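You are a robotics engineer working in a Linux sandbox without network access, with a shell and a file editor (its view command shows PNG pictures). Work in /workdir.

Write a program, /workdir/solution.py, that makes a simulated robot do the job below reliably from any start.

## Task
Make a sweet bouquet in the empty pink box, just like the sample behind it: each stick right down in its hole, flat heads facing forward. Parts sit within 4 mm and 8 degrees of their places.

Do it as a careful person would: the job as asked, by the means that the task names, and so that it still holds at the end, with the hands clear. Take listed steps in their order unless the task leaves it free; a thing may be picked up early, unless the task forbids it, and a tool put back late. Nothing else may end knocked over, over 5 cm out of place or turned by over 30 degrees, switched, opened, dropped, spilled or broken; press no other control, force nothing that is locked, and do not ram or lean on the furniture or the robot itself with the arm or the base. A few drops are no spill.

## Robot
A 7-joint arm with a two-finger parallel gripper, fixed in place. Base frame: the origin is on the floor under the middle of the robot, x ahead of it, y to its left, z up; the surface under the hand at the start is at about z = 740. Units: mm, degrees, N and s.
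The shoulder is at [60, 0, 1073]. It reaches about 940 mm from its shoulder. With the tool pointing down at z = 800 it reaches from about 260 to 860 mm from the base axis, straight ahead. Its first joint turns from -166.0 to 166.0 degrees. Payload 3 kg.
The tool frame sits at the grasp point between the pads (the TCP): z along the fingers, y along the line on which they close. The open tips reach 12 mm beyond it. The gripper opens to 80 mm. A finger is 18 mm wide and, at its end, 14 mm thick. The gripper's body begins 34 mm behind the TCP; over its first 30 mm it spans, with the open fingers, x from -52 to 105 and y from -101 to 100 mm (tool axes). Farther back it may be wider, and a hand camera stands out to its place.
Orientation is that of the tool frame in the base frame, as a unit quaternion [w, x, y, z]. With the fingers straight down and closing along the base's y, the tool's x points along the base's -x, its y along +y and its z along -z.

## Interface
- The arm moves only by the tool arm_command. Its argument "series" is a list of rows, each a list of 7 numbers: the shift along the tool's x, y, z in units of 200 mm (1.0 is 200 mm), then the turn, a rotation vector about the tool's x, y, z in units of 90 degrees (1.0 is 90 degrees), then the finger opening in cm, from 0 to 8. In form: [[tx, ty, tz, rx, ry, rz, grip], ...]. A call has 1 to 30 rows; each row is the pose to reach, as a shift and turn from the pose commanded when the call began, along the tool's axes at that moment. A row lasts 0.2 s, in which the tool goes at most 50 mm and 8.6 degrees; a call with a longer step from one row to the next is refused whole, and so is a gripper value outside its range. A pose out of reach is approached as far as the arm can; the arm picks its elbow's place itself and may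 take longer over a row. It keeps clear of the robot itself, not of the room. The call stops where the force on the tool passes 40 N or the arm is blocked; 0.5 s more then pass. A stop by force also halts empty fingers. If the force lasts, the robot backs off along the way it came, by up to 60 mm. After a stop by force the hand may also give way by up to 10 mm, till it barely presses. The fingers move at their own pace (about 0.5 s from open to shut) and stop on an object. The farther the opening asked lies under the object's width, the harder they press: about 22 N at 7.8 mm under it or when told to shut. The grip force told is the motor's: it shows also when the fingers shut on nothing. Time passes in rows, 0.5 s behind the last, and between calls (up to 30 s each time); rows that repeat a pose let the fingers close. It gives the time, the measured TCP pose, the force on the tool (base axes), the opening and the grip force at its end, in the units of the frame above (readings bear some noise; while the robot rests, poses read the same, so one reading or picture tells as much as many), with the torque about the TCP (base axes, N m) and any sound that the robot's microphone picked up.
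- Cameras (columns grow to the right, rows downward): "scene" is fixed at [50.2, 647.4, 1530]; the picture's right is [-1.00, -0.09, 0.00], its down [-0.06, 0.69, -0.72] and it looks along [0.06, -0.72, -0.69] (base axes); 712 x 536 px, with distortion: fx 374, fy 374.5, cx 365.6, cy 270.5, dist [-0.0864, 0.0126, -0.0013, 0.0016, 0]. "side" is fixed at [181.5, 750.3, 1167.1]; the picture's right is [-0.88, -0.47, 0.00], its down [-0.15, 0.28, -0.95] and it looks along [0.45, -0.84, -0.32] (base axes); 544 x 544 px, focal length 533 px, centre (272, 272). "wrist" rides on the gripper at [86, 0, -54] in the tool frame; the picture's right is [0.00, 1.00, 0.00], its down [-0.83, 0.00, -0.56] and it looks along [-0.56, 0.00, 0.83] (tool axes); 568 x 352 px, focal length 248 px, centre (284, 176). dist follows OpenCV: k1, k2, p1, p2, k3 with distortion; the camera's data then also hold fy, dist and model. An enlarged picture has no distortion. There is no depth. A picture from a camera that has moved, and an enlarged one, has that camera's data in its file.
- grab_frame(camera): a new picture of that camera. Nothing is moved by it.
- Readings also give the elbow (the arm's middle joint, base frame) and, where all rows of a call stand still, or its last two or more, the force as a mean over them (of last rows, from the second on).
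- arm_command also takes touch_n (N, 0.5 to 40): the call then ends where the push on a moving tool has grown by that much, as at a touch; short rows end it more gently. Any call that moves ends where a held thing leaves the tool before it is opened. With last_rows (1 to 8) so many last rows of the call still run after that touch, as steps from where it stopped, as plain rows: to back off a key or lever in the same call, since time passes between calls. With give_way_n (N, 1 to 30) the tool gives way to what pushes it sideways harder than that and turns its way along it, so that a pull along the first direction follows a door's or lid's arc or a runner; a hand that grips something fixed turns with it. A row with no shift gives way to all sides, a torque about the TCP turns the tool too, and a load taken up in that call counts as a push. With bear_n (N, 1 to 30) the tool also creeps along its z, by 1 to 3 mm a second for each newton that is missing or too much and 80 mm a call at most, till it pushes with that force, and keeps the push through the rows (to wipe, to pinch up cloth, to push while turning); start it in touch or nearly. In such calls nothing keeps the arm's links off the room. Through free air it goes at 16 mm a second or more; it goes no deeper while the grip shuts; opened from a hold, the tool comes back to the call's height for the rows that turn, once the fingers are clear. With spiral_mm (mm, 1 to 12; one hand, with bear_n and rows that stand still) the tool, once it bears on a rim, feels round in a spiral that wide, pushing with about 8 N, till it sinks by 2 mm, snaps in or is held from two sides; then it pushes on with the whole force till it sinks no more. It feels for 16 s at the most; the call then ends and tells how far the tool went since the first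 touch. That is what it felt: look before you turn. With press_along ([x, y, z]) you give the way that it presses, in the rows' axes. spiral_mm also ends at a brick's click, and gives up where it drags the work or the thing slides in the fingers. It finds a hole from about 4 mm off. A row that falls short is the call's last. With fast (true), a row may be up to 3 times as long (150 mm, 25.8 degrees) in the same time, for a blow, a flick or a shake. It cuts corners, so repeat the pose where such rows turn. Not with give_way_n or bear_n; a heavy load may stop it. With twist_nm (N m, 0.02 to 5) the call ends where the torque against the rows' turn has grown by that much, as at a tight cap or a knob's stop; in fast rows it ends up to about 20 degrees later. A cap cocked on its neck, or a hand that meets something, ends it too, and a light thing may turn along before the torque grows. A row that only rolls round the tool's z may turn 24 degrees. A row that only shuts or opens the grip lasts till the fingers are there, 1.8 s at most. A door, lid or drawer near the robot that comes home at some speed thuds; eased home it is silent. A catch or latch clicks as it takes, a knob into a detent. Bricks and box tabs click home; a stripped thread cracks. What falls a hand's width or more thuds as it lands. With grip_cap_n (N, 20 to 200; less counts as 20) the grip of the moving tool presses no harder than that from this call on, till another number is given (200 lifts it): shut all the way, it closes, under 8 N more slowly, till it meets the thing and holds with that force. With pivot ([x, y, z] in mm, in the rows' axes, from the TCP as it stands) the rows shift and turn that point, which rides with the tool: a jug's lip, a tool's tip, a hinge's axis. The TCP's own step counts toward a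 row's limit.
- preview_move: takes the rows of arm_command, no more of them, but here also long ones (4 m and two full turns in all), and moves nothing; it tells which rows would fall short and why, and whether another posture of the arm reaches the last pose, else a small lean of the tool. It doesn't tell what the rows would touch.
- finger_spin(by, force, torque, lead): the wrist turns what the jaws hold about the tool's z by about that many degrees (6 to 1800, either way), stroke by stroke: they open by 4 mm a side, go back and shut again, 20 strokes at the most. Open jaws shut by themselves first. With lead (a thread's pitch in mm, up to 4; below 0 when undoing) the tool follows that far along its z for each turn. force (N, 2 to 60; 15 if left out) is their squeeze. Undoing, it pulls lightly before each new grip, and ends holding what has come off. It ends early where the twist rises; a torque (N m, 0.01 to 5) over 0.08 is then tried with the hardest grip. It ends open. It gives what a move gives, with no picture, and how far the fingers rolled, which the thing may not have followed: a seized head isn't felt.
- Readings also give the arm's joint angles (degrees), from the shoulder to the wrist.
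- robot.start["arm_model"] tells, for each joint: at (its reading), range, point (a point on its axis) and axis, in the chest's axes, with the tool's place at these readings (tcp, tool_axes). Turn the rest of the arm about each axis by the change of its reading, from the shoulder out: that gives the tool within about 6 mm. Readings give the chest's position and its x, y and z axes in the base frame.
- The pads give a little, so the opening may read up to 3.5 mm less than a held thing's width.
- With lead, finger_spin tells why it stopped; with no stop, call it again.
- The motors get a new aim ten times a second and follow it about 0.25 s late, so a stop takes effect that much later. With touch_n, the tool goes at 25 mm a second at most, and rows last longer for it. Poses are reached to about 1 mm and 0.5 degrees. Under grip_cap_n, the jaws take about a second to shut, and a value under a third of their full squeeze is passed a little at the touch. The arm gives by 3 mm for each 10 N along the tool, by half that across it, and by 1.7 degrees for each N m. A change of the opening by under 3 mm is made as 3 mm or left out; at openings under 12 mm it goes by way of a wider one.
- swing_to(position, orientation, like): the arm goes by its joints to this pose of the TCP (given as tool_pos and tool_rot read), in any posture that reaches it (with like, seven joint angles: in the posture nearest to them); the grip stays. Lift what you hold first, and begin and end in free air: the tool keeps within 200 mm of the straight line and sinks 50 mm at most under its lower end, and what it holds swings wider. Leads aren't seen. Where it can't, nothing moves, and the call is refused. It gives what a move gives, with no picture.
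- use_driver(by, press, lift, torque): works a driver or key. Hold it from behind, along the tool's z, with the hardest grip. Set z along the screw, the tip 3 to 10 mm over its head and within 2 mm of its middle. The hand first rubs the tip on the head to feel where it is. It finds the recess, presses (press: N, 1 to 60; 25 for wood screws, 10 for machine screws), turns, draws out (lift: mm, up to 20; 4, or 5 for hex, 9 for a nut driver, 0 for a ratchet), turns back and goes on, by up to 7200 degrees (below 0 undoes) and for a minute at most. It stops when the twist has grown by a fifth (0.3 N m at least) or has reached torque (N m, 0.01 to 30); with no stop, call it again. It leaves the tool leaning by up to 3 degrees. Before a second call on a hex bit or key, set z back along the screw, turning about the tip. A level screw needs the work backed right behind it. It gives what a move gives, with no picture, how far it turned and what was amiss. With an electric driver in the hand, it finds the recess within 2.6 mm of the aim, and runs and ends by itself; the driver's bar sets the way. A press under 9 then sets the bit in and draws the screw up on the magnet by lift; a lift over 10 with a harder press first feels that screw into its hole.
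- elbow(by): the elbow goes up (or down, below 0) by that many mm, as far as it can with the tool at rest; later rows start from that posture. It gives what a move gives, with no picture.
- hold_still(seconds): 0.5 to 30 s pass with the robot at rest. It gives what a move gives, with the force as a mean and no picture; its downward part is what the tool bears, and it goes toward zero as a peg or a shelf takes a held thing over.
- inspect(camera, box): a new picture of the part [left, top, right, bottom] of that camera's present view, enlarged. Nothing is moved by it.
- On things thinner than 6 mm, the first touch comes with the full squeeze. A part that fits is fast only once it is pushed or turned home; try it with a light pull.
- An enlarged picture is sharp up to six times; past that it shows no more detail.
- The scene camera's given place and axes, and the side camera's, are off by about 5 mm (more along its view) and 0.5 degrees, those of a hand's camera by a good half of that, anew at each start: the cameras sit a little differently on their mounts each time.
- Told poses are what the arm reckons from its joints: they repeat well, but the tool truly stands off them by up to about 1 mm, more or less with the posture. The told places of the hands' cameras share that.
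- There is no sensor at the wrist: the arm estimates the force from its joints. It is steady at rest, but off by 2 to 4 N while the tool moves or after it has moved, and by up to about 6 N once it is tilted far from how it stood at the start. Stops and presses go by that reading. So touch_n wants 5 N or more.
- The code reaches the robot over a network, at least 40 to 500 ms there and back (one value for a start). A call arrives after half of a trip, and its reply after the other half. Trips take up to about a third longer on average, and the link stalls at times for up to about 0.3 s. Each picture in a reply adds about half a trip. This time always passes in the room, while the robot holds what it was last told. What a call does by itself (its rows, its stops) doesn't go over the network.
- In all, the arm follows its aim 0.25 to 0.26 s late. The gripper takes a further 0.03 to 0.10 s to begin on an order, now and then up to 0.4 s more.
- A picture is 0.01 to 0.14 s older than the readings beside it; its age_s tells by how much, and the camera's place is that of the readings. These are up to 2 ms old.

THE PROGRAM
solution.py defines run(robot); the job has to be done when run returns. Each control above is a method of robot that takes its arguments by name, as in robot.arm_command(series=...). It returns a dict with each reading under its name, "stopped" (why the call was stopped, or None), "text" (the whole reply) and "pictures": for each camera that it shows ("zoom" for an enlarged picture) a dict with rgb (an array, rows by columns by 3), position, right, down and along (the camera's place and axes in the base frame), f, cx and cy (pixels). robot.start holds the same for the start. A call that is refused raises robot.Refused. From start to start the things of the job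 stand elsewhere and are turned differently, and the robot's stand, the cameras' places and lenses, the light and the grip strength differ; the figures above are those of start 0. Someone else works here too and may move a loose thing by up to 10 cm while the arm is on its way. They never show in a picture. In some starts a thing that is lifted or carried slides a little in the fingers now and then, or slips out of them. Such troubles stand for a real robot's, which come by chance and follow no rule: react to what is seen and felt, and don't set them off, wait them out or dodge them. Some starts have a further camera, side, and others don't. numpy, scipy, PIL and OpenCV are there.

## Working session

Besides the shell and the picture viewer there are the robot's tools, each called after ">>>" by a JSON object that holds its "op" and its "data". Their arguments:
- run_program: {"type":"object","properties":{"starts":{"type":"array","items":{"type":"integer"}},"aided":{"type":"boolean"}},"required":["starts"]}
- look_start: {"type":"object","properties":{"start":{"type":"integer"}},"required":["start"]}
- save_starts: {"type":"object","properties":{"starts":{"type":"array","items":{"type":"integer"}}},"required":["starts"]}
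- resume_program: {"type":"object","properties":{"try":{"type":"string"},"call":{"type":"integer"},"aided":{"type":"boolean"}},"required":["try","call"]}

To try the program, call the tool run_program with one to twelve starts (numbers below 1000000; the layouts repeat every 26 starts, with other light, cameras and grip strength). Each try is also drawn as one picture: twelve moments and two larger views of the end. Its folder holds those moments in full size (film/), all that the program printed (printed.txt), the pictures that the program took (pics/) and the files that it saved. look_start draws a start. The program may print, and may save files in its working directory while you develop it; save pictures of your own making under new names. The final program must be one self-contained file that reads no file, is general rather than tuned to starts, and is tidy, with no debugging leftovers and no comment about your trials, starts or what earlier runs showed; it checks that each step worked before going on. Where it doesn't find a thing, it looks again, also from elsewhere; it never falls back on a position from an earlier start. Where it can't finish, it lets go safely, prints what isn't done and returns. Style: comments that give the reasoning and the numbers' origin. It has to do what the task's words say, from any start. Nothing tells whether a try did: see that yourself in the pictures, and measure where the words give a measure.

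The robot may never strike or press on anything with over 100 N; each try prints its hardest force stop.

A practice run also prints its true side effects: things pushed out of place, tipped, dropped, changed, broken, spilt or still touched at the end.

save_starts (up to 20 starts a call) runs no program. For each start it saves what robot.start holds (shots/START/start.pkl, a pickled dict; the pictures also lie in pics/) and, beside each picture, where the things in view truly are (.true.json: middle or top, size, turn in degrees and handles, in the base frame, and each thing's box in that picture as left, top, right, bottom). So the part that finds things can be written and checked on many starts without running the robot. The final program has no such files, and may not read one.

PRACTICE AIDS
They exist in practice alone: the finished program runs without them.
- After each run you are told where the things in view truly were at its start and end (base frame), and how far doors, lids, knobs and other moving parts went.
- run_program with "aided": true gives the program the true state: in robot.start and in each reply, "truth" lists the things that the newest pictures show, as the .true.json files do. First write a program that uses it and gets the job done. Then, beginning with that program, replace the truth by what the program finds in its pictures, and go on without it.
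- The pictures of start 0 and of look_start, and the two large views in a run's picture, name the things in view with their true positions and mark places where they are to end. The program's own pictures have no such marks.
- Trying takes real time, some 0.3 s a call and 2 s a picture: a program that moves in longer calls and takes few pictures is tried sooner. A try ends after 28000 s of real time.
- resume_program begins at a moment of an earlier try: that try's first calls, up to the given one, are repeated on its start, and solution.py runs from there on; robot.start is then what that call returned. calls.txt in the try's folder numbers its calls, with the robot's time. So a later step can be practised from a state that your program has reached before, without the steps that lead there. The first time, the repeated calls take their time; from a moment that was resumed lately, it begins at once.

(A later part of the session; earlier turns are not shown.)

```bash
cd /workdir && cat src/h_scene.py
```

```text
# ---------------------------------------------------------------- what is known of the scene

class Scene:
    """The table and the things on it, as the pictures have shown them so far."""

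    def __init__(self, model):
        self.model, self.table = model, None
        self.box, self.sample, self.stands = bouquet_box("box"), bouquet_box("sample"), []
        self.sweets = []        # those of the kit, wherever they are
        self.pattern = []       # those of the sample

    def holders(self):
        found = [holder for holder in (self.box, *self.stands, self.sample) if holder.pose is not None]
        return found + [plinth(self.sample)] if self.sample.pose is not None else found

    def obstacles(self, without=(), also=()):
        sweets = [sweet for sweet in (*self.sweets, *self.pattern, *also) if sweet not in without]
        return Obstacles(self.model, self.table, self.holders(), sweets)

    def free_holes(self, holder):
        taken = {sweet.hole for sweet in self.sweets + self.pattern if sweet.holder is holder}
        return [hole for hole in range(len(holder.holes)) if hole not in taken]

    def wanted(self, hole):
        """The sample's sweet in a hole."""
        return next((sweet for sweet in self.pattern if sweet.hole == hole), None)

    def placed(self, sweet):
        return sweet.holder is self.box and str(sweet) == str(self.wanted(sweet.hole))

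    def unfilled(self):
        filled = {sweet.hole for sweet in self.sweets if self.placed(sweet)}
        return sorted(sweet.hole for sweet in self.pattern if sweet.hole not in filled)

    def kit(self):
        """The sweets that may be moved: those of the sample's sorts that are not in place yet."""
        sorts = {str(self.wanted(hole)) for hole in self.unfilled()}
        return [sweet for sweet in self.sweets if str(sweet) in sorts and not self.placed(sweet)]

    def refit_holder(self, holder, views, reaches=(4, 2, 1.5), **options):
        """Fits a block anew, with the sweets in it. It is left as it was if it does not fit
        (False) or is not in view (None)."""
        before = holder.pose
        share = fit_holder(holder, views, reaches, self.free_holes(holder), **options)
        if share is None or share < 0.25:
            holder.pose = before
            return None if share is None else False
        for sweet in self.sweets:
            if sweet.holder is holder:
                sweet.pose = holder.pose @ inverse(before) @ sweet.pose
        return True

    def find_box(self, views):
        """Other white patches (the card, the sample) have no holes: the box's are 0.2 to 0.5 darker."""
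        places = [snap_to_holes(self.box, place, views)
                  for place in search_holder(self.box, views, self.table.z + self.box.size[2])]
        contrasts = [np.percentile(hole_contrast(self.box, place, views), 70) for place in places]
        self.box.pose = places[int(np.argmax(contrasts))] if max(contrasts, default=0) > 0.1 else None
        if self.box.pose is not None and not self.refit_holder(self.box, views, (8, 4, 2)):
            self.box.pose = None

    def find_stands(self, views):
        """A stand is nearly square, so only the fit of its rims tells which way it lies."""
        for place in search_holder(stand(), views, self.table.z + stand().size[2]):
            if self.table.inside(place[:3, 3]) > 50 and all(other.distance(place[:3, 3]) > 50 for other in self.holders()):
                blocks = stand(), stand()
                for block, yaw in zip(blocks, (0, 90)):
                    block.pose = snap_to_holes(block, place @ pose(turn(yaw * EZ)), views)
                shares = [fit_holder(block, views, (4, 2, 1.5)) or 0 for block in blocks]
                if max(shares) > 0.25:
                    self.stands.append(blocks[int(np.argmax(shares))])

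    def blind(self, view, sweet):
        return blind_spots(view, sweet, self.sweets + self.pattern, self.holders())

    def clear_views(self, sweet, views):
        """The views that show the most of a sweet, eight at the most, and their blind spots."""
        rated = []
        for view in views:
            if view.frames(sweet.pose[:3, 3], 10):
                blind = self.blind(view, sweet)
                rated.append((colour_share(sweet, [view], [blind])[1] * view.scale(sweet.pose[:3, 3]), view, blind))
        rated = sorted(rated, key=lambda entry: -entry[0])[:8]
        return [entry[1] for entry in rated], [entry[2] for entry in rated]

    def lying_flat(self, sweet):
        """The pose near a sweet's in which it lies flat on the table or a block, if there is one."""
        middle, up = sweet.pose[:3, 3], sweet.pose[:3, 2]
        levels = [self.table.z] + [holder.pose[2, 3] for holder in self.holders()]
        gaps = np.array(levels) + sweet.kind.half[1] - middle[2]
        gap = gaps[np.abs(gaps).argmin()]
        if abs(gap) < 3 and sweet.kind is BALL:
            return shifted(sweet.pose, gap * EZ)
        if abs(gap) < 3 and abs(up[2]) < 0.04 and abs(sweet.pose[2, 1]) > 0.96:
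            return frame_of(up * (1, 1, 0), sweet.pose[2, 1] * EZ, middle + gap * EZ)
        return None

    def refit(self, sweet, views, blinds, loosely=False):
        """Fits a sweet within what its support leaves free. Gives how well it fits, from 0
        to 1 (true ones score over 0.3), or None if too little of it is in view. For a sweet
        that is known, a third of its colour will do, as glare may take the rest."""
        def coloured():
            return min(1, colour_share(sweet, views, blinds)[0] * (1 if loosely else 3))

        if colour_share(sweet, views, blinds)[1] < 0.4:
            return None
        if sweet.holder:        # a stick is loose in its hole by 2 degrees, about the hole's middle
            anchor = sweet.holder.pose @ sweet.holder.holes[sweet.hole] @ pose(pos=-HOLE_DEPTH / 2 * EZ)
            spin = 20 if len(views) > 1 else 3      # one view hardly shows how a face is turned
            return fit_sweet(sweet, views, blinds, anchor, (0.7, 0.7, 1, 1.5, 1.5, spin))[0] * coloured()
        leeway = (10, 10, 10, 15, 15, 15) if loosely else (4, 4, 1, 1.5, 1.5, 5)
        outline, stick = fit_sweet(sweet, views, blinds, pose(pos=sweet.pose[:3, 3]), leeway)
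        flat = self.lying_flat(sweet)
        if flat is not None:
            sweet.pose, tilt = flat, 2 if sweet.kind is BALL else 0.2
            fit_sweet(sweet, views, blinds, pose(pos=flat[:3, 3]), (4, 4, 0.1, tilt, tilt, 5), (2.5, 2))
        return outline * coloured() * min(1, 0.3 + stick)

    def rate(self, sweet, views):
        """Fits a sweet that is only supposed so far, from other beginnings too if need be."""
        views, blinds = self.clear_views(sweet, views)
        slides = [] if sweet.holder else [pose(pos=side * sweet.kind.half[2] / 2 * EZ) for side in (-1, 1)]
        spins = [] if sweet.kind is BALL else [pose(turn(angle * EZ)) for angle in (-50, 50, 90)]
        best = (0, sweet.pose)
        for place in sweet.pose @ np.array([np.eye(4), *slides, *spins]):
            sweet.pose = place
            if best[0] < 0.45 and colour_share(sweet, views, blinds)[0] > 0.3:
                quality = self.refit(sweet, views, blinds, loosely=True) or 0
                best = max(best, (quality, sweet.pose), key=lambda entry: entry[0])
        sweet.pose = best[1]
        return best[0] and best[0] * (1 - colour_around(sweet, views, blinds)) ** 2

    def admit(self, supposed, views, into, least=0.25):
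        """Takes up the supposed sweets that fit and have their place to themselves, best
        first; a stick in a hole is likelier than a loose one."""
        def crowded(sweet):
            return any(np.linalg.norm((sweet.pose - other.pose)[:3, 3]) < (22 if alike(sweet.colour, other.colour) else 10)
                       or sweet.holder and (sweet.holder, sweet.hole) == (other.holder, other.hole)
                       for other in self.sweets + self.pattern)

        supposed = [sweet for sweet in supposed if not crowded(sweet)]
        for sweet in supposed:
            sweet.quality = self.rate(sweet, views)
        for sweet in sorted(supposed, key=lambda sweet: -sweet.quality - 0.15 * bool(sweet.holder)):
            if sweet.quality > least and not crowded(sweet):
                into.append(sweet)

    def read_holes(self, holder, views, into):
        """Supposes each sort in each free hole. Sweets that are known hide others, so it
        is done till nothing more turns up."""
        count = -1
        while count < len(into):
            count = len(into)
            supposed = [Sweet(kind, colour, holder.seat(hole, kind), holder, hole)
                        for hole in self.free_holes(holder) for kind, colour in SORTS]
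            self.admit([sweet for sweet in supposed if colour_share(sweet, views)[0] > 0.2], views, into)

    def bearers(self, colour, middle, views):
        """The sweets that a head of this colour at this place may belong to."""
        supposed = []
        for kind in [kind for kind in KINDS if colour in kind.colours]:
            supposed += [Sweet(kind, colour, frame_of(-way, EZ, middle))
                         for way in stick_directions(kind, middle, views, self.holders(), self.table)]
            supposed += [Sweet(kind, colour, holder.seat(hole, kind), holder, hole)
                         for holder in (self.box, *self.stands) for hole in self.free_holes(holder)
                         if np.linalg.norm(holder.seat(hole, kind)[:3, 3] - middle) < 10]
        return supposed

    def find_strays(self, views):
        heads = []
        for colour, middle in stray_heads(views, self.sweets + self.pattern, self.holders(), self.table):
            if all(other != colour or np.linalg.norm(middle - place) > 15 for other, place in heads):
                heads.append((colour, middle))
        self.admit([sweet for head in heads for sweet in self.bearers(*head, views)], views, self.sweets)

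    def review(self, sweet, views):
        """Decides anew, with close views, what a loose head belongs to, if to a sweet at all."""
        self.sweets.remove(sweet)
        count = len(self.sweets)
        self.admit([sweet] + self.bearers(sweet.colour, sweet.pose[:3, 3], views), views, self.sweets,
                   0.25 if sweet.kind is BOW else 0.35)
        del self.sweets[count + 1:]
        for found in self.sweets[count:]:
            found.seen_close = True

    def find_sweets(self, views):
        """Keeps the known sweets that are still in their places and looks for the others."""
        for sweet in list(self.sweets):
            quality = self.refit(sweet, *self.clear_views(sweet, views))
            if quality is not None and quality < 0.2:
                self.sweets.remove(sweet)
        for _ in range(2):
            for holder in (self.box, *self.stands):
                self.read_holes(holder, views, self.sweets)
            self.find_strays(views)

    def lacking(self, load=None):
        """The sorts of the sample of which the kit has shown too few."""
        held = [load.sweet] if load else []
        wanted, found = (Counter(map(str, sweets)) for sweets in (self.pattern, self.sweets + held))
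        return list(wanted - found)


class Unfinished(Exception):
    """The job cannot be carried on."""


class Surprise(Exception):
    """Something is not as the scene has it, near a place or else at the work in hand."""

    def __init__(self, message, place=None):
        super().__init__(message)
        self.place = place


class Surveyor:
    """Takes the camera about and keeps the scene up to date."""

    def __init__(self, robot):
        self.robot, self.arm, self.camera = robot, Arm(robot), Camera(robot.start["pictures"]["wrist"])
        self.scene = Scene(self.arm.model)

    def picture(self, target=None, width=None):
        """The wrist camera's whole view, or so many mm of it round a target."""
        camera, arm = self.camera, self.arm
        if width is None:
            picture = self.robot.grab_frame(camera="wrist")["pictures"]["wrist"]
        else:
            local = carry(inverse(arm.measured() @ MOUNT), target)
            half = camera.size / 2 * np.clip(width * camera.f / local[2] / camera.size[0], 1 / 6, 1)
            middle = np.clip(camera.centre + camera.f * local[:2] / local[2], half, camera.size - half)
            box = np.rint(np.r_[middle - half, middle + half]).astype(int).tolist()
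            picture = self.robot.inspect(camera="wrist", box=box)["pictures"]["zoom"]
        return View(picture, camera, arm.width(), arm.load)

    def travel(self, goal, obstacles):
        """Goes to a pose by a clear way; False if there is none."""
        way = find_way(self.arm, obstacles, self.arm.aim, goal, self.arm.span(), self.arm.load)
        for station in way or []:
            if not self.arm.move(station):
                if self.arm.reading["stopped"]:
                    raise Surprise(f"the arm was stopped on its way ({self.arm.reading['stopped']})", self.arm.aim[:3, 3])
                return False
        return way is not None

    def look(self, target, distance, direction=EZ, width=None):
        """A list with one view of the target, or with none if the camera cannot get there."""
        obstacles = self.scene.obstacles()
        for tool in view_poses(self.arm, obstacles, target, distance, unit(direction))[:12:3]:
            if self.travel(tool, obstacles):
                return [self.picture(target, width)]
        return []

    def look_round(self, target, distance, width, count, first=0, slant=30):
        """Views of a target from evenly spread sides."""
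        bearings = heading(-target) + first + (np.arange(count) - (count - 1) / 2) * 360 / max(count, 3)
        return [view for bearing in bearings
                for view in self.look(target, distance, turn(bearing * EZ) @ turn(slant * EY) @ EZ, width)]

    def close_views(self, sweet, first=0):
        return self.look_round(carry(sweet.pose, sweet.kind.tip / 3), 250, 300, 2, first, 25)

    def first_look(self):
        """Nothing is known of the room yet but that the way back toward the base is free. From
        there, three views of 98 degrees each, 50 apart, show the table and its walls."""
        views = [View(self.robot.start["pictures"]["wrist"], self.camera, self.arm.width())]
        outward = self.arm.aim[:3, 3] * (1, 1, 0)
        place = 330 * unit(outward) + (TABLE_Z + 380) * EZ
        self.arm.move(pose(self.arm.aim[:3, :3], place))
        for aside in (-50, 0, 50):
            self.arm.move(pose(turn((heading(outward) + aside) * EZ) @ DOWN, place))
            views.append(self.picture())
        self.scene.table = Table(views, TABLE_Z)
        if not self.scene.table.found:
            raise Unfinished("the table was not found")
        return views

    def tour(self, attempt):
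        """Views from above of the table round the box, every 190 mm; each attempt has its
        own places and goes farther. From 430 mm the hand passes over all that is not yet known."""
        table, box = self.scene.table, self.scene.box
        middle = 650 * unit(self.arm.aim[:3, 3] * (1, 1, 0)) if box.pose is None else box.pose[:3, 3] * (1, 1, 0)
        steps = 190 * (np.arange(-4, 5) + 0.5 * (attempt % 2))
        around = lattice(steps + 63 * (attempt // 2), steps, [0]) @ table.axes.T
        targets = middle + around[np.linalg.norm(around, axis=1) < 450 + 100 * attempt] + table.z * EZ
        radius = np.linalg.norm(targets[:, :2], axis=1)
        wanted = (radius > 420) & (radius < 950) & (table.inside(targets) > 60) & (table.pillar_distance(targets) > -80)
        targets, views = list(targets[wanted]), []
        while targets:
            target = targets.pop(int(np.argmin(np.linalg.norm(targets - self.arm.aim[:3, 3], axis=1))))
            views += self.look(target, 430)
        return views

    def calibrate(self, views):
        """The box's holes, seen from all sides, tell how the camera really sits."""
        box = self.scene.box
        close = self.look_round(box.pose[:3, 3], 290, 340, 4)
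        if self.scene.refit_holder(box, views + close, (8, 4, 4, 2, 1.5, 1.5), calibrate=True):
            self.scene.table.z = box.pose[2, 3] - box.size[2]
        return close

    def read_sample(self, views):
        scene, sample = self.scene, self.scene.sample
        search_sample(sample, views, scene.table.z + PLINTH_HEIGHT + sample.size[2], scene.box)
        if sample.pose is None:
            return []
        middle, close = carry(sample.pose, 50 * EZ), []
        for aside in (-25, 25):
            close += self.look(middle, 330, sample.pose[:3, :3] @ turn(aside * EY) @ (0, -0.6, 1), 420)
        scene.pattern.clear()
        scene.refit_holder(sample, views + close, (8, 4, 2))
        scene.read_holes(sample, views + close, scene.pattern)
        return close

    def survey(self, near=None):
        """Finds all that the job needs, looking again from elsewhere for what is lacking.
        Where a place is given, it looks there first."""
        scene = self.scene
        first = scene.table is None
        views = self.first_look() if first else []
        for attempt in range(0 if near is None else -1, 4):
            if first and scene.box.pose is None:
                scene.find_box(views)
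            views += self.tour(attempt) if attempt >= 0 else self.look_round(near * (1, 1, 0) + scene.table.z * EZ, 430, None, 3, slant=18)
            if first:
                scene.table = Table(views, scene.table.z)
            for holder in (scene.box, *scene.stands):
                if holder.pose is not None and scene.refit_holder(holder, views, (6, 3, 1.5), known=not first) is False:
                    holder.pose = None
            scene.stands = [block for block in scene.stands if block.pose is not None]
            scene.sweets = [sweet for sweet in scene.sweets if not sweet.holder or sweet.holder.pose is not None]
            if scene.box.pose is None:
                scene.find_box(views)
            if scene.box.pose is None:
                continue
            if not self.camera.calibrated:
                views += self.calibrate(views)
                self.camera.calibrated = True
                scene.table = Table(views, scene.table.z)
            scene.find_stands(views)
            if first and (attempt or scene.free_holes(scene.sample)):
                views += self.read_sample(views)
            scene.table.set_pillars(scene.holders(), scene.sweets)
            scene.find_sweets(views)
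            for sweet in [sweet for sweet in scene.sweets if not sweet.holder and not sweet.seen_close]:
                views += self.close_views(sweet, 90 * attempt)
                scene.review(sweet, views)
            if scene.lacking(self.arm.load):
                scene.find_sweets(views)
            scene.table.set_pillars(scene.holders(), scene.sweets)
            if not scene.lacking(self.arm.load) and not (first and scene.free_holes(scene.sample)):
                return views
        if scene.box.pose is None or not scene.pattern:
            raise Unfinished("the empty box or the sample was not found")
        return views
```

```bash
cd /workdir && ls runs | tail -12 && ls runs/024_start0 && cat exp_work.py && cat dev.py && cat plansim.py psall.sh && ls *.py
```

```text
016_start16
016_start7
017_start1
017_start10
018_start1
019_start0
019_start1
020_start1
021_start1
022_start1
023_start0
024_start0
calls.pkl
calls.txt
film
film.png
pics
printed.txt
solution.py

import pickle,time,traceback,sys,os,glob
def describe(m):
    if isinstance(m,Drag): return f"{m.sweet} DRAG {np.round(m.by[:2])} lean {angle_between(m.tool[:3,2],-EZ):.0f} cost {m.cost:.1f}"
    t0=m.sweet.pose@m.hold; t1=m.spot.pose@m.hold
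    c=np.abs(m.hold[:3,1]); fam='stick' if m.width<5 else 'ball' if m.sweet.kind is BALL else 'face' if c[1]>.9 else 'long' if c[2]>.9 else 'edge'
    src='loose' if not m.sweet.holder else m.sweet.holder.name+str(m.sweet.hole)
    return f"{m.sweet} {src}->{m.spot.holder.name if m.spot.holder else 'table'} {m.spot.hole} {fam} tilt {angle_between(m.hold[:3,2],-EZ):.0f} lean {angle_between(t0[:3,2],-EZ):.0f},{angle_between(t1[:3,2],-EZ):.0f} cost {m.cost:.1f}"
PICS=[]; STATES=[]; CALLS=[]
def state(S):
    sc=S.scene; hs=[h for h in sc.holders() if h.name!='plinth']
    def H(h): return None if h is None or h not in hs else hs.index(h)
    def sw(s): return (s.kind.name,s.colour,s.pose,H(s.holder),s.hole,s.quality)
    L=S.arm.load
    return dict(error=S.camera.error,wood=S.camera.wood,z=sc.table.z,holders=[(h.name,h.pose) for h in hs],sweets=[sw(s) for s in sc.sweets+sc.pattern],
        flags=[(s.amiss,s.seen_close) for s in sc.sweets+sc.pattern],aim=S.arm.aim,opening=S.arm.opening,reading={k:v for k,v in S.arm.reading.items() if k!='pictures'},
        load=L and (sw(L.sweet),L.grip,L.taken,L.width,L.unsure),failed=list(S.planner.failed),detours=dict(S.planner.detours),rightings=dict(S.planner.rightings),
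        calls=getattr(S.robot,'calls',0),pics=len(PICS))
def restore(S,W,table):
    sc=S.scene; t=Table.__new__(Table); t.__dict__.update(table); t.z=W['z']; sc.table=t; H=[]
    for n,p in W['holders']:
        if n=='plinth': continue
        h={'box':sc.box,'sample':sc.sample}.get(n) or stand(); h.pose=p; H.append(h)
        if n=='stand': sc.stands.append(h)
    K={k.name:k for k in KINDS}
    def sw(k,c,p,h,hole,q):
        s=Sweet(K[k],c,p,None if h is None else H[h],hole); s.quality=q; return s
    for e,f in zip(W['sweets'],W.get('flags') or [(False,True)]*99):
        s=sw(*e); s.amiss,s.seen_close=f; (sc.pattern if s.holder is sc.sample else sc.sweets).append(s)
    S.camera.error,S.camera.wood,S.camera.calibrated=W['error'],W['wood'],True
    if 'opening' in W:
        S.arm.aim,S.arm.opening,S.arm.reading=W['aim'],W['opening'],W['reading']
        if W['load']: L=S.arm.load=Load(sw(*W['load'][0]),W['load'][1],W['load'][3]); L.taken,L.unsure=W['load'][2],W['load'][4]
        S.planner.failed,S.planner.detours,S.planner.rightings=W['failed'],Counter(W['detours']),Counter(W['rightings'])
class Proxy:
    def __init__(self,robot): self._r,self.calls,self.start,self.Refused=robot,0,robot.start,robot.Refused
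    def __getattr__(self,name):
        f=getattr(self._r,name)
        def call(**k):
            self.calls+=1; r=f(**k); CALLS.append((name,k,{a:b for a,b in r.items() if a not in ('pictures','text')})); return r
        return call
final_run=run
def run(robot):
    t0=time.time(); out=sys.stdout; sys.stdout=open('log.txt','w',buffering=1); np.set_printoptions(suppress=True,linewidth=200)
    robot=Proxy(robot); init,winit,survey,nextm=View.__init__,Worker.__init__,Worker.survey,Planner.next_move; me=[]; mode=MODE
    if isinstance(mode,tuple):
        OLD=pickle.load(open(f'/workdir/runs/{mode[0]}/states.pkl','rb')); robot.start=OLD['start']; old=next(w for w in OLD['states'] if w['calls']==mode[1]); robot.calls=mode[1]
    def keep(self,picture,camera,opening,load=None):
        init(self,picture,camera,opening,load); PICS.append((picture,opening,load and (load.sweet.kind.name,load.sweet.colour,load.grip,load.taken,load.width)))
    def born(self,r): winit(self,r); me.append(self)
    def save(): pickle.dump(dict(start=robot.start,states=STATES,calls=CALLS,table=me[0].scene.table.__dict__),open('states.pkl','wb'))
    def first(self,*a):
        if self.scene.table is None and mode=='pre':
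            keys=pickle.load(open('/workdir/v/keys.pkl','rb')); now=np.r_[robot.start['joint angles'],robot.start['pictures']['wrist']['rgb'].mean((0,1))]
            W=pickle.load(open(f'/workdir/v/w/full{keys[min(keys,key=lambda k:np.abs(np.array(k)-now).sum())]}.pkl','rb')); restore(self,dict(W,z=W['table']['z']),W['table']); return
        if self.scene.table is None and isinstance(mode,tuple): restore(self,old,OLD['table']); return
        t=time.time(); n=len(PICS); survey(self,*a); log('SURVEY',*a,'pics',n,len(PICS),round(time.time()-t),'s lacking',self.scene.lacking(self.arm.load),[f'{s} {np.round(s.pose[:3,3])} q{s.quality:.2f}' for s in self.scene.sweets if not s.holder])
    def plan(self):
        STATES.append(state(me[0])); save(); t=time.time(); m=nextm(self); print(f'#{len(STATES)-1} call {robot.calls} pic {len(PICS)} plan {time.time()-t:.0f}s',end=' ' if m else '\n'); return m
    View.__init__,Worker.__init__,Worker.survey,Planner.next_move=keep,born,first,plan
    err=''
    try: final_run(robot)
    except Exception as e: print(traceback.format_exc()); err=repr(e)
    sys.stdout=out; S=me[0]; STATES.append(state(S)); save(); pickle.dump(PICS,open('pics.pkl','wb'))
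    L=open('log.txt').read().splitlines()
    print('t',round(time.time()-t0),'pics',len(PICS),'steps',len(STATES),'surprises',sum('SURPRISE' in l for l in L),'unfilled',S.scene.unfilled(),err,L[-1][:100])
import glob,pickle,sys,time
src=''.join(open(f).read() for f in sorted(glob.glob('/workdir/src/*.py')))
import os
if not os.environ.get('DEV_NOBUILD'): open('/workdir/lib.py','w').write(src)
from lib import *
import lib
np.set_printoptions(precision=1,suppress=True,linewidth=170)
def mont(ims,n,fn='v/a.png',scale=1):
    ims=list(ims); h=max(i.shape[0] for i in ims); w=max(i.shape[1] for i in ims)
    ims=[np.pad(i,((0,h-i.shape[0]),(0,w-i.shape[1]),(0,0))) for i in ims]
    while len(ims)%n: ims.append(np.zeros_like(ims[0]))
    m=np.vstack([np.hstack(ims[i:i+n]) for i in range(0,len(ims),n)])[:,:,::-1]
    if scale!=1: m=cv2.resize(m,None,fx=scale,fy=scale,interpolation=cv2.INTER_AREA)
    cv2.imwrite(fn,m)
PAL=dict(wood=(90,70,40),dark=(40,20,20),white=(220,220,220),gold=(200,150,0),yellow=(255,255,0),red=(255,0,0),pink=(255,130,200),purple=(140,0,220),blue=(0,80,255),green=(0,200,0),orange=(255,120,0))
def labels(v):
    im=np.zeros_like(v.rgb)
    for k,c in PAL.items(): im[v.mask(k)>0]=c
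    im[v.hidden>0]=im[v.hidden>0]//2+np.array([0,60,60],np.uint8)
    return im
def load8(s):
    st,out=pickle.load(open(f'runs/008_start{s}/survey.pkl','rb'))
    cam=Camera(W["start"]["pictures"]["wrist"]); return st,cam,[View(o[3],cam,80) for o in out]

def draw(v,sweets,k=2,im=None):
    im=cv2.resize(v.rgb if im is None else im,None,fx=k,fy=k,interpolation=cv2.INTER_CUBIC)
    for s in sweets:
        if not v.frames(s.pose[:3,3],120): continue
        P,n=head_outline(v,s)
        for p in v.project(carry(s.pose,np.r_[P,span(-s.kind.reach+(30 if s.holder else 0),-s.kind.neck,6)[:,None]*EZ])): cv2.circle(im,tuple(int(c) for c in np.clip((p+.5)*k-.5,-9999,9999).round()),1,(0,255,255),-1)
    return im
def crop(v,s,half=36,size=240,im=None):
    k=size/(2*half*v.scale(s.pose[:3,3])); big=draw(v,[s],k,im); p=((v.project(s.pose[:3,3])+.5)*k).astype(int)
    big=np.pad(big,((size,size),(size,size),(0,0))); return big[p[1]+size//2:p[1]+size//2+size,p[0]+size//2:p[0]+size//2+size]

def loadw(d,views=True):
    W=pickle.load(open(f'runs/{d}/world.pkl','rb')); cam=Camera(W["start"]["pictures"]["wrist"]); cam.wood=W['wood']; cam.error=W['error']; cam.calibrated=True
    return W,cam,[View(p,cam,o) for p,o in W['pics']] if views else None

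import json
def truth(s):
    th={}
    for f in glob.glob(f'/workdir/shots/{s}/pics/*.true.json'):
        for t in json.load(open(f))['things']: th[(t['name'],tuple(t['centre']))]=t
    return list(th.values())
def centre(s): return carry(s.pose,(s.kind.half[2]-s.kind.reach)/2*EZ)
def scene_of(d,raw=False):
    import os; fn=f"/workdir/v/w/{d.split('start')[1]}.pkl"
    W=pickle.load(open(fn if d in WORLDS and not raw and os.path.exists(fn) else f'/workdir/runs/{d}/world.pkl','rb')); sc=Scene(Kinematics(W['start']))
    t=Table.__new__(Table); t.z=W['z']; t.edges=W['edges']; t.walls=[e for e in t.edges if e[1]>0]; t.pillars=W['pillars']
    t.axes=np.c_[t.edges[1][0],t.edges[3][0],EZ]
    t.to_pillar=t.STEP*(ndimage.distance_transform_edt(1-t.pillars)-ndimage.distance_transform_edt(t.pillars)); sc.table=t
    H=[]
    for n,p in W['holders']:
        h={'box':sc.box,'sample':sc.sample}.get(n) or stand(); h.pose=p; H.append(h)
        if n=='stand': sc.stands.append(h)
    K={k.name:k for k in KINDS}
    for k,c,p,h,hole,q in W['sweets']:
        s=Sweet(K[k],c,p,None if h is None else H[h],hole); s.quality=q
        (sc.pattern if s.holder is sc.sample else sc.sweets).append(s)
    return sc,W
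def check(d):
    sc,W=scene_of(d); T=truth(int(d.split('start')[1])%26); out=[]
    for s in sc.sweets:
        t=min([t for t in T if t['name'].startswith(s.kind.name)],key=lambda t:np.linalg.norm(t['centre']-centre(s)),default=None)
        e=np.linalg.norm(t['centre']-centre(s)) if t else 999
        if s.colour!='purple' and (e>3 or not s.holder): out.append(f"{s}{'' if s.holder else '*'} {e:.1f} q{s.quality:.2f}")
    print(d,'z',round(W['z'],1),'; '.join(out))

def planmap(sc,title='',k=0.55,mark=()):
    c=sc.box.pose[:3,3]; A=sc.table.axes; ax=max([s*A[:,i] for i in (0,1) for s in (1,-1)],key=lambda v:v@c); ay=np.cross(EZ,ax)
    H,Wd=int(820*k),int(1100*k); y0=c@ay
    def px(p): p=np.asarray(p,float); return np.stack([Wd/2-(p@ay-y0)*k,(1050-p@ax)*k],-1)
    u,v=np.meshgrid(np.arange(Wd),np.arange(H)); P=((Wd/2-u)/k+y0)[...,None]*ay+(1050-v/k)[...,None]*ax+sc.table.z*EZ
    im=np.full((H,Wd,3),(200,170,120),np.uint8); im[sc.table.inside(P)<0]=(90,90,90); im[sc.table.pillar_distance(P)<0]=(60,60,60)
    r=np.linalg.norm(P[...,:2],axis=-1); im[np.abs(r-860)<1.2]=(255,255,255)
    for h in sc.holders()[::-1]: cv2.fillConvexPoly(im,cv2.convexHull(px(h.corners()).astype(np.int32)),{'white':(250,240,240),'dark':(80,50,40),'wood':(160,130,90)}[h.shade])
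    for q in px(carry(sc.box.pose,sc.box.holes[:,:3,3])): cv2.circle(im,tuple(q.astype(int)),1,(0,0,0),-1)
    for s in sorted(sc.sweets+sc.pattern,key=lambda s:s.pose[2,3]):
        cv2.line(im,tuple(px(s.pose[:3,3]).astype(int)),tuple(px(carry(s.pose,s.kind.tip)).astype(int)),(255,255,255),2)
        for part in s.kind.parts: cv2.fillConvexPoly(im,cv2.convexHull(px(carry(s.pose,part)).astype(np.int32)),PAL[s.colour])
        if s in mark: cv2.circle(im,tuple(px(s.pose[:3,3]).astype(int)),22,(0,0,0),1)
    cv2.putText(im,title,(5,H-8),0,.7,(0,0,0),2); return im
WORLDS=[f'010_start{s}' for s in (0,1,2,3,6,7)]+[f'011_start{s}' for s in (11,12,13,14,18,24)]
WORLDS+=[f'013_start{s}' for s in (4,5,8,9,10,15,16)]+[f'014_start{s}' for s in (17,19,20,21,22,23,25)]
WORLDS.sort(key=lambda d:int(d.split('start')[1]))
import sys; sys.path.insert(0,'/workdir')
from dev import *
class R: pass
def desc(m):
    if isinstance(m,Drag): return f"{str(m.sweet):13s} DRAG {m.by[:2]} lean {angle_between(m.tool[:3,2],-EZ):.0f} cost {m.cost:.1f}"
    t0=m.sweet.pose@m.hold; t1=m.spot.pose@m.hold
    c=np.abs(m.hold[:3,1]); fam='stick' if m.width<5 else 'ball' if m.sweet.kind is BALL else 'face' if c[1]>.9 else 'long' if c[2]>.9 else 'edge'
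    src='loose' if not m.sweet.holder else m.sweet.holder.name
    return f"{str(m.sweet):13s} {src:5s}->{m.spot.holder.name if m.spot.holder else 'table':5s} {m.spot.hole} {fam} tilt {angle_between(m.hold[:3,2],-EZ):.0f} lean {angle_between(t0[:3,2],-EZ):.0f},{angle_between(t1[:3,2],-EZ):.0f} cost {m.cost:.1f}"
def sim(d,verbose=True):
    sc,W=scene_of(d); r=R(); r.start=W['start']; arm=Arm(r); arm.aim=W['aim']
    P=Planner(arm,sc); T=time.time(); n=0; log=[]
    while n<40 and time.time()-T<400:
        t=time.time()
        m=P.next_move()
        if not m: break
        log.append(desc(m)+f' {time.time()-t:.1f}s'); n+=1
        if isinstance(m,Drag):
            m.sweet.pose=shifted(m.sweet.pose,m.by); P.detours[str(m.sweet)]+=1; arm.aim=shifted(m.tool,m.by+HOVER*EZ); continue
        s=m.sweet; s.pose,s.holder,s.hole=m.spot.pose,m.spot.holder,m.spot.hole
        if s.holder is not sc.box: P.detours[str(s)]+=1
        arm.aim=backed(s.pose@m.hold,HOVER)
    if sc.unfilled(): log.append(f'STUCK {sc.unfilled()} '+str([(str(s),s.holder and s.holder.name,s.pose[:3,3],len(P.picks(s,sc.obstacles([s]))[0])) for s in sc.kit()]))
    print('==',d,n,'moves',round(time.time()-T),'s')
    for l in log:
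        if verbose or 'STUCK' in l or '->box' not in l or float(l.split('cost ')[1].split()[0])>9: print('  ',l)
if __name__=='__main__':
    for n in sys.argv[2:]: sim(WORLDS[int(n)],sys.argv[1]=='v'); sys.stdout.flush()
#!/bin/bash
# psall.sh q|v N... : plan simulation, two at a time
cd /workdir; m=$1; shift; python3 -c "import dev"; mkdir -p v/ps
printf '%s\n' "$@" | DEV_NOBUILD=1 OMP_NUM_THREADS=1 xargs -P2 -I{} sh -c "python3 plansim.py $m {} > v/ps/{}.txt 2>&1"
for n in "$@"; do cat v/ps/$n.txt; done
base.py
col.py
dev.py
ed.py
evalfit.py
exp_drag.py
exp_pre.py
exp_survey.py
exp_track.py
exp_work.py
gm.py
handview.py
inhand.py
lib.py
lib0.py
meas1.py
meas2.py
mkkeys.py
mont.py
mos.py
plansim.py
pv.py
resurvey.py
rv.py
solution.py
t.py
t0.py
tab.py
why.py
```

```bash
cd /workdir && cat > /tmp/a.py <<'E'
import pickle,numpy as np
np.set_printoptions(precision=1,suppress=True,linewidth=200)
st,calls=pickle.load(open('runs/024_start0/calls.pkl','rb'))
print(len(calls))
print(st['arm_model']['range'])
for i,(n,a,r) in enumerate(calls):
    if 'joint angles' in r:
        print(i,n,len(a.get('series',[])) if isinstance(a,dict) else a, np.array(r['joint angles']), np.array(r['tool_pos']).round(), r.get('stopped'), [k[:12] for k in r if k.startswith('out of')])
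E
python3 /tmp/a.py | head -90; tail -60 solution.py
```

```text
51
[[-164.0, 164.0], [-99.0, 99.0], [-164.0, 164.0], [6.0, 174.0], [-164.0, 164.0], [-33.0, 179.0], [-209.0, 119.0]]
0 arm_command 21 [  1.4  -4.4  -2.7 142.1  -3.6   7.3  94.7] [ 628.   -9. 1047.] None []
1 arm_command 23 [10.5 42.3 13.7 60.1 -4.2 86.9 14.6] [ 737.  247. 1040.] None []
2 arm_command 25 [ -0.8  30.2  26.1  94.1 -33.5  44.4 -91.1] [ 750.  246. 1006.] None []
3 arm_command 17 [  -8.2   47.4   28.7   60.5  -28.   109.5 -166.2] [ 699.   50. 1001.] None []
4 arm_command 27 [-19.7   0.3  10.  125.4 -17.   58.4 -35.5] [ 566. -126. 1023.] None []
5 arm_command 11 [-24.7  24.4   2.4  96.3 -11.6  40.1 -11.7] [ 730. -290. 1037.] None []
6 arm_command 14 [-12.8   9.4  -4.7 116.9 -14.1  56.6  52.2] [ 595. -201. 1003.] None []
7 arm_command 30 [  -8.    -2.7    6.5  130.1   17.8   63.7 -120.9] [ 535.   32. 1010.] None []
8 arm_command 8 [  -4.1   -4.2    7.3  132.5   26.    63.8 -162.2] [ 519.   89. 1011.] None []
9 arm_command 30 [-35.  -19.9  29.3 145.9  -5.9  37.8   5.8] [ 526.  -70. 1047.] None []
10 arm_command 11 [-55.8 -26.4  44.6 150.6 -12.   23.6  61.8] [ 528. -124. 1059.] None []
11 arm_command 22 [-33.5 -14.1  50.5 141.4 -36.9  56.8 -22.1] [ 509.   39. 1016.] None []
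12 arm_command 19 [  -6.5   38.1   49.8  105.3 -121.5   90.3   84.8] [ 730.  260. 1051.] None []
13 arm_command 17 [-49.7  26.9  50.  104.  -64.2  89.4  -3.2] [ 624. -210. 1025.] None []
14 arm_command 30 [-34.6 -21.4  34.4 156.7  37.9  11.8  72.8] [ 526.  -54. 1028.] None []
15 arm_command 1 [-33.1 -21.5  33.5 157.2  40.1  10.8  72.7] [ 524.  -52. 1028.] None []
16 arm_command 30 [-38.1  19.1  57.5 109.1 -42.8  73.9 -20. ] [ 640.   69. 1036.] None []
17 arm_command 18 [  -2.6   54.3   49.7   54.4  -61.   120.1 -121.2] [ 708.  140. 1041.] None []
18 arm_command 30 [ -7.8  43.3  25.2  69.4 -52.9 118.3  41.5] [ 674.  -57. 1035.] None []
19 arm_command 8 [ -7.5  43.   19.3  70.5 -53.5 118.   80.4] [ 667. -104. 1033.] None []
20 arm_command 24 [ -3.7  39.7  46.1  77.  -53.9  77.5  30.4] [ 736.  280. 1057.] None []
21 arm_command 22 [-34.7  50.1  59.5  86.7  -1.8  64.   67.8] [ 724.  207. 1003.] None []
22 arm_command 30 [-40.5  34.3  79.2 111.7 -40.1  99.6 -26.9] [ 508.  173. 1010.] None []
23 arm_command 15 [-30.2  41.3  81.  118.  -44.8 128.1 -71.6] [ 404.  156. 1013.] None []
24 arm_command 15 [-80.   48.  105.8 134.9 -50.1  97.  -43.2] [ 447.   56. 1002.] None []
25 arm_command 30 [-57.4  30.6  65.6 108.6 -37.   55.5  95. ] [ 695.    4. 1012.] None []
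26 arm_command 1 [-56.9  30.9  65.  107.9 -36.6  55.2  96.3] [ 699.    3. 1012.] None []
27 arm_command 26 [-57.   49.2  77.4  88.3 -42.6 114.  -25.5] [ 602.  -63. 1044.] None []
28 arm_command 7 [-31.6  56.5  72.   79.2 -37.6 116.8 -14.1] [ 604.  133. 1007.] None []
29 arm_command 23 [-106.9   42.8   89.9  133.   -73.1   29.8   48.6] [ 616. -159. 1023.] None []
30 arm_command 13 [-121.6   27.7  142.6  163.9  -50.5    8.2  118.8] [ 421.  232. 1018.] None []
31 arm_command 30 [-96.5  69.8 118.2 149.2 -54.9  77.  -61.7] [ 432.   97. 1048.] None []
32 arm_command 17 [ -43.3   63.3   73.6   56.   -75.8  121.9 -176. ] [ 701. -218. 1039.] None []
33 arm_command 21 [-31.5  61.1  60.5  62.5 -41.2 154.1 -69.4] [ 564.  -54. 1039.] None []
34 arm_command 30 [-46.9  33.9  41.7  84.3 -37.9  98.5  61.2] [ 622. -231. 1027.] None []
35 arm_command 6 [-48.1  30.8  37.4  87.4 -35.2  87.8  84.3] [ 632. -262. 1025.] None []
36 arm_command 30 [-63.9  43.   87.4 114.5 -31.5  81.  -58.2] [ 561.  119. 1015.] None []
37 arm_command 12 [ -50.3   60.6   92.3  114.3  -42.6   78.  -107.4] [ 534.  264. 1010.] None []
38 arm_command 12 [ -63.2   51.2   98.6  132.5  -89.    47.4 -100.9] [ 570.  273. 1054.] None []
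39 arm_command 30 [-30.   24.9  74.8 110.1 -33.1  89.8  16.5] [ 496.  266. 1034.] None []
40 arm_command 22 [ 15.   33.7  32.   89.3 -20.5 126.9 116.9] [ 441.  262. 1021.] None []
41 arm_command 20 [-32.4  17.2  11.3 114.2  28.7  23.1  49. ] [ 697. -248. 1014.] None []
42 arm_command 27 [ -89.2   25.3   83.3  136.8   44.5  -10.9 -123.2] [ 646. -142. 1022.] None []
43 arm_command 29 [-88.8  19.5  51.5 108.5  18.9  77.2  34.4] [ 528. -288. 1039.] None []
44 arm_command 23 [-31.7  25.2  47.6 109.5 -33.7  36.7   4.8] [ 722.  143. 1010.] None []
45 arm_command 27 [ -65.4   56.8   88.2  105.5  -36.8   67.6 -141.6] [ 669.   93. 1049.] None []
46 arm_command 12 [-132.5   51.8  100.8  143.7  -74.1   42.3 -130.8] [ 498. -248. 1010.] None []
47 arm_command 30 [-83.6  22.1  89.3 132.2   2.9  32.6  19.5] [ 616.   80. 1018.] None []
48 arm_command 9 [-54.9  22.5  69.4 122.2  17.8  35.   61. ] [ 648.  172. 1020.] None []
49 arm_command 26 [-71.6  39.6  80.1 106.  -31.   65.7 -59.1] [ 673.  -22. 1049.] None []
50 arm_command 10 [-90.9  39.7  73.9 101.7 -33.8  73.9 -71.6] [ 590. -299. 1023.] None []
    return dict(error=S.camera.error,wood=S.camera.wood,z=sc.table.z,holders=[(h.name,h.pose) for h in hs],sweets=[sw(s) for s in sc.sweets+sc.pattern],
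        flags=[(s.amiss,s.seen_close) for s in sc.sweets+sc.pattern],aim=S.arm.aim,opening=S.arm.opening,reading={k:v for k,v in S.arm.reading.items() if k!='pictures'},
        load=L and (sw(L.sweet),L.grip,L.taken,L.width,L.unsure),failed=list(S.planner.failed),detours=dict(S.planner.detours),rightings=dict(S.planner.rightings),
        calls=getattr(S.robot,'calls',0),pics=len(PICS))
def restore(S,W,table):
    sc=S.scene; t=Table.__new__(Table); t.__dict__.update(table); t.z=W['z']; sc.table=t; H=[]
    for n,p in W['holders']:
        if n=='plinth': continue
        h={'box':sc.box,'sample':sc.sample}.get(n) or stand(); h.pose=p; H.append(h)
        if n=='stand': sc.stands.append(h)
    K={k.name:k for k in KINDS}
    def sw(k,c,p,h,hole,q):
        s=Sweet(K[k],c,p,None if h is None else H[h],hole); s.quality=q; return s
    for e,f in zip(W['sweets'],W.get('flags') or [(False,True)]*99):
        s=sw(*e); s.amiss,s.seen_close=f; (sc.pattern if s.holder is sc.sample else sc.sweets).append(s)
    S.camera.error,S.camera.wood,S.camera.calibrated=W['error'],W['wood'],True
    if 'opening' in W:
        S.arm.aim,S.arm.opening,S.arm.reading=W['aim'],W['opening'],W['reading']
        if W['load']: L=S.arm.load=Load(sw(*W['load'][0]),W['load'][1],W['load'][3]); L.taken,L.unsure=W['load'][2],W['load'][4]
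        S.planner.failed,S.planner.detours,S.planner.rightings=W['failed'],Counter(W['detours']),Counter(W['rightings'])
class Proxy:
    def __init__(self,robot): self._r,self.calls,self.start,self.Refused=robot,0,robot.start,robot.Refused
    def __getattr__(self,name):
        f=getattr(self._r,name)
        def call(**k):
            self.calls+=1; r=f(**k); CALLS.append((name,k,{a:b for a,b in r.items() if a not in ('pictures','text')})); return r
        return call
final_run=run
def run(robot):
    t0=time.time(); out=sys.stdout; sys.stdout=open('log.txt','w',buffering=1); np.set_printoptions(suppress=True,linewidth=200)
    robot=Proxy(robot); init,winit,survey,nextm=View.__init__,Worker.__init__,Worker.survey,Planner.next_move; me=[]; mode=MODE
    if isinstance(mode,tuple):
        OLD=pickle.load(open(f'/workdir/runs/{mode[0]}/states.pkl','rb')); robot.start=OLD['start']; old=next(w for w in OLD['states'] if w['calls']==mode[1]); robot.calls=mode[1]
    def keep(self,picture,camera,opening,load=None):
        init(self,picture,camera,opening,load); PICS.append((picture,opening,load and (load.sweet.kind.name,load.sweet.colour,load.grip,load.taken,load.width)))
    def born(self,r): winit(self,r); me.append(self)
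    def save(): pickle.dump(dict(start=robot.start,states=STATES,calls=CALLS,table=me[0].scene.table.__dict__),open('states.pkl','wb'))
    def first(self,*a):
        if self.scene.table is None and mode=='pre':
            keys=pickle.load(open('/workdir/v/keys.pkl','rb')); now=np.r_[robot.start['joint angles'],robot.start['pictures']['wrist']['rgb'].mean((0,1))]
            W=pickle.load(open(f'/workdir/v/w/full{keys[min(keys,key=lambda k:np.abs(np.array(k)-now).sum())]}.pkl','rb')); restore(self,dict(W,z=W['table']['z']),W['table']); return
        if self.scene.table is None and isinstance(mode,tuple): restore(self,old,OLD['table']); return
        t=time.time(); n=len(PICS); survey(self,*a); log('SURVEY',*a,'pics',n,len(PICS),round(time.time()-t),'s lacking',self.scene.lacking(self.arm.load),[f'{s} {np.round(s.pose[:3,3])} q{s.quality:.2f}' for s in self.scene.sweets if not s.holder])
    def plan(self):
        STATES.append(state(me[0])); save(); t=time.time(); m=nextm(self); print(f'#{len(STATES)-1} call {robot.calls} pic {len(PICS)} plan {time.time()-t:.0f}s',end=' ' if m else '\n'); return m
    View.__init__,Worker.__init__,Worker.survey,Planner.next_move=keep,born,first,plan
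    err=''
    try: final_run(robot)
    except Exception as e: print(traceback.format_exc()); err=repr(e)
    sys.stdout=out; S=me[0]; STATES.append(state(S)); save(); pickle.dump(PICS,open('pics.pkl','wb'))
    L=open('log.txt').read().splitlines()
    print('t',round(time.time()-t0),'pics',len(PICS),'steps',len(STATES),'surprises',sum('SURPRISE' in l for l in L),'unfilled',S.scene.unfilled(),err,L[-1][:100])
def run(robot):
    robot=Proxy(robot); S=Worker(robot); keys=pickle.load(open('/workdir/v/keys.pkl','rb')); now=np.r_[robot.start['joint angles'],robot.start['pictures']['wrist']['rgb'].mean((0,1))]
    W=pickle.load(open(f'/workdir/v/w/full{keys[min(keys,key=lambda k:np.abs(np.array(k)-now).sum())]}.pkl','rb')); restore(S,dict(W,z=W['table']['z']),W['table'])
    arm=S.arm; rng=np.random.default_rng(int(now[0]*10)%100); ob=S.scene.obstacles(); n=0
    while n<40:
        g=pose(turn(np.r_[rng.normal(0,28,2),0])@turn(rng.uniform(-180,180)*EZ)@DOWN,(rng.uniform(400,750),rng.uniform(-300,300),rng.uniform(1000,1060)))
        if min(ob.arm_room(g[None])[0].min(),ob.hand_room(g[None],80).min())>20: S.travel(g,ob); n+=1
    pickle.dump((robot.start,CALLS),open('calls.pkl','wb'))
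```

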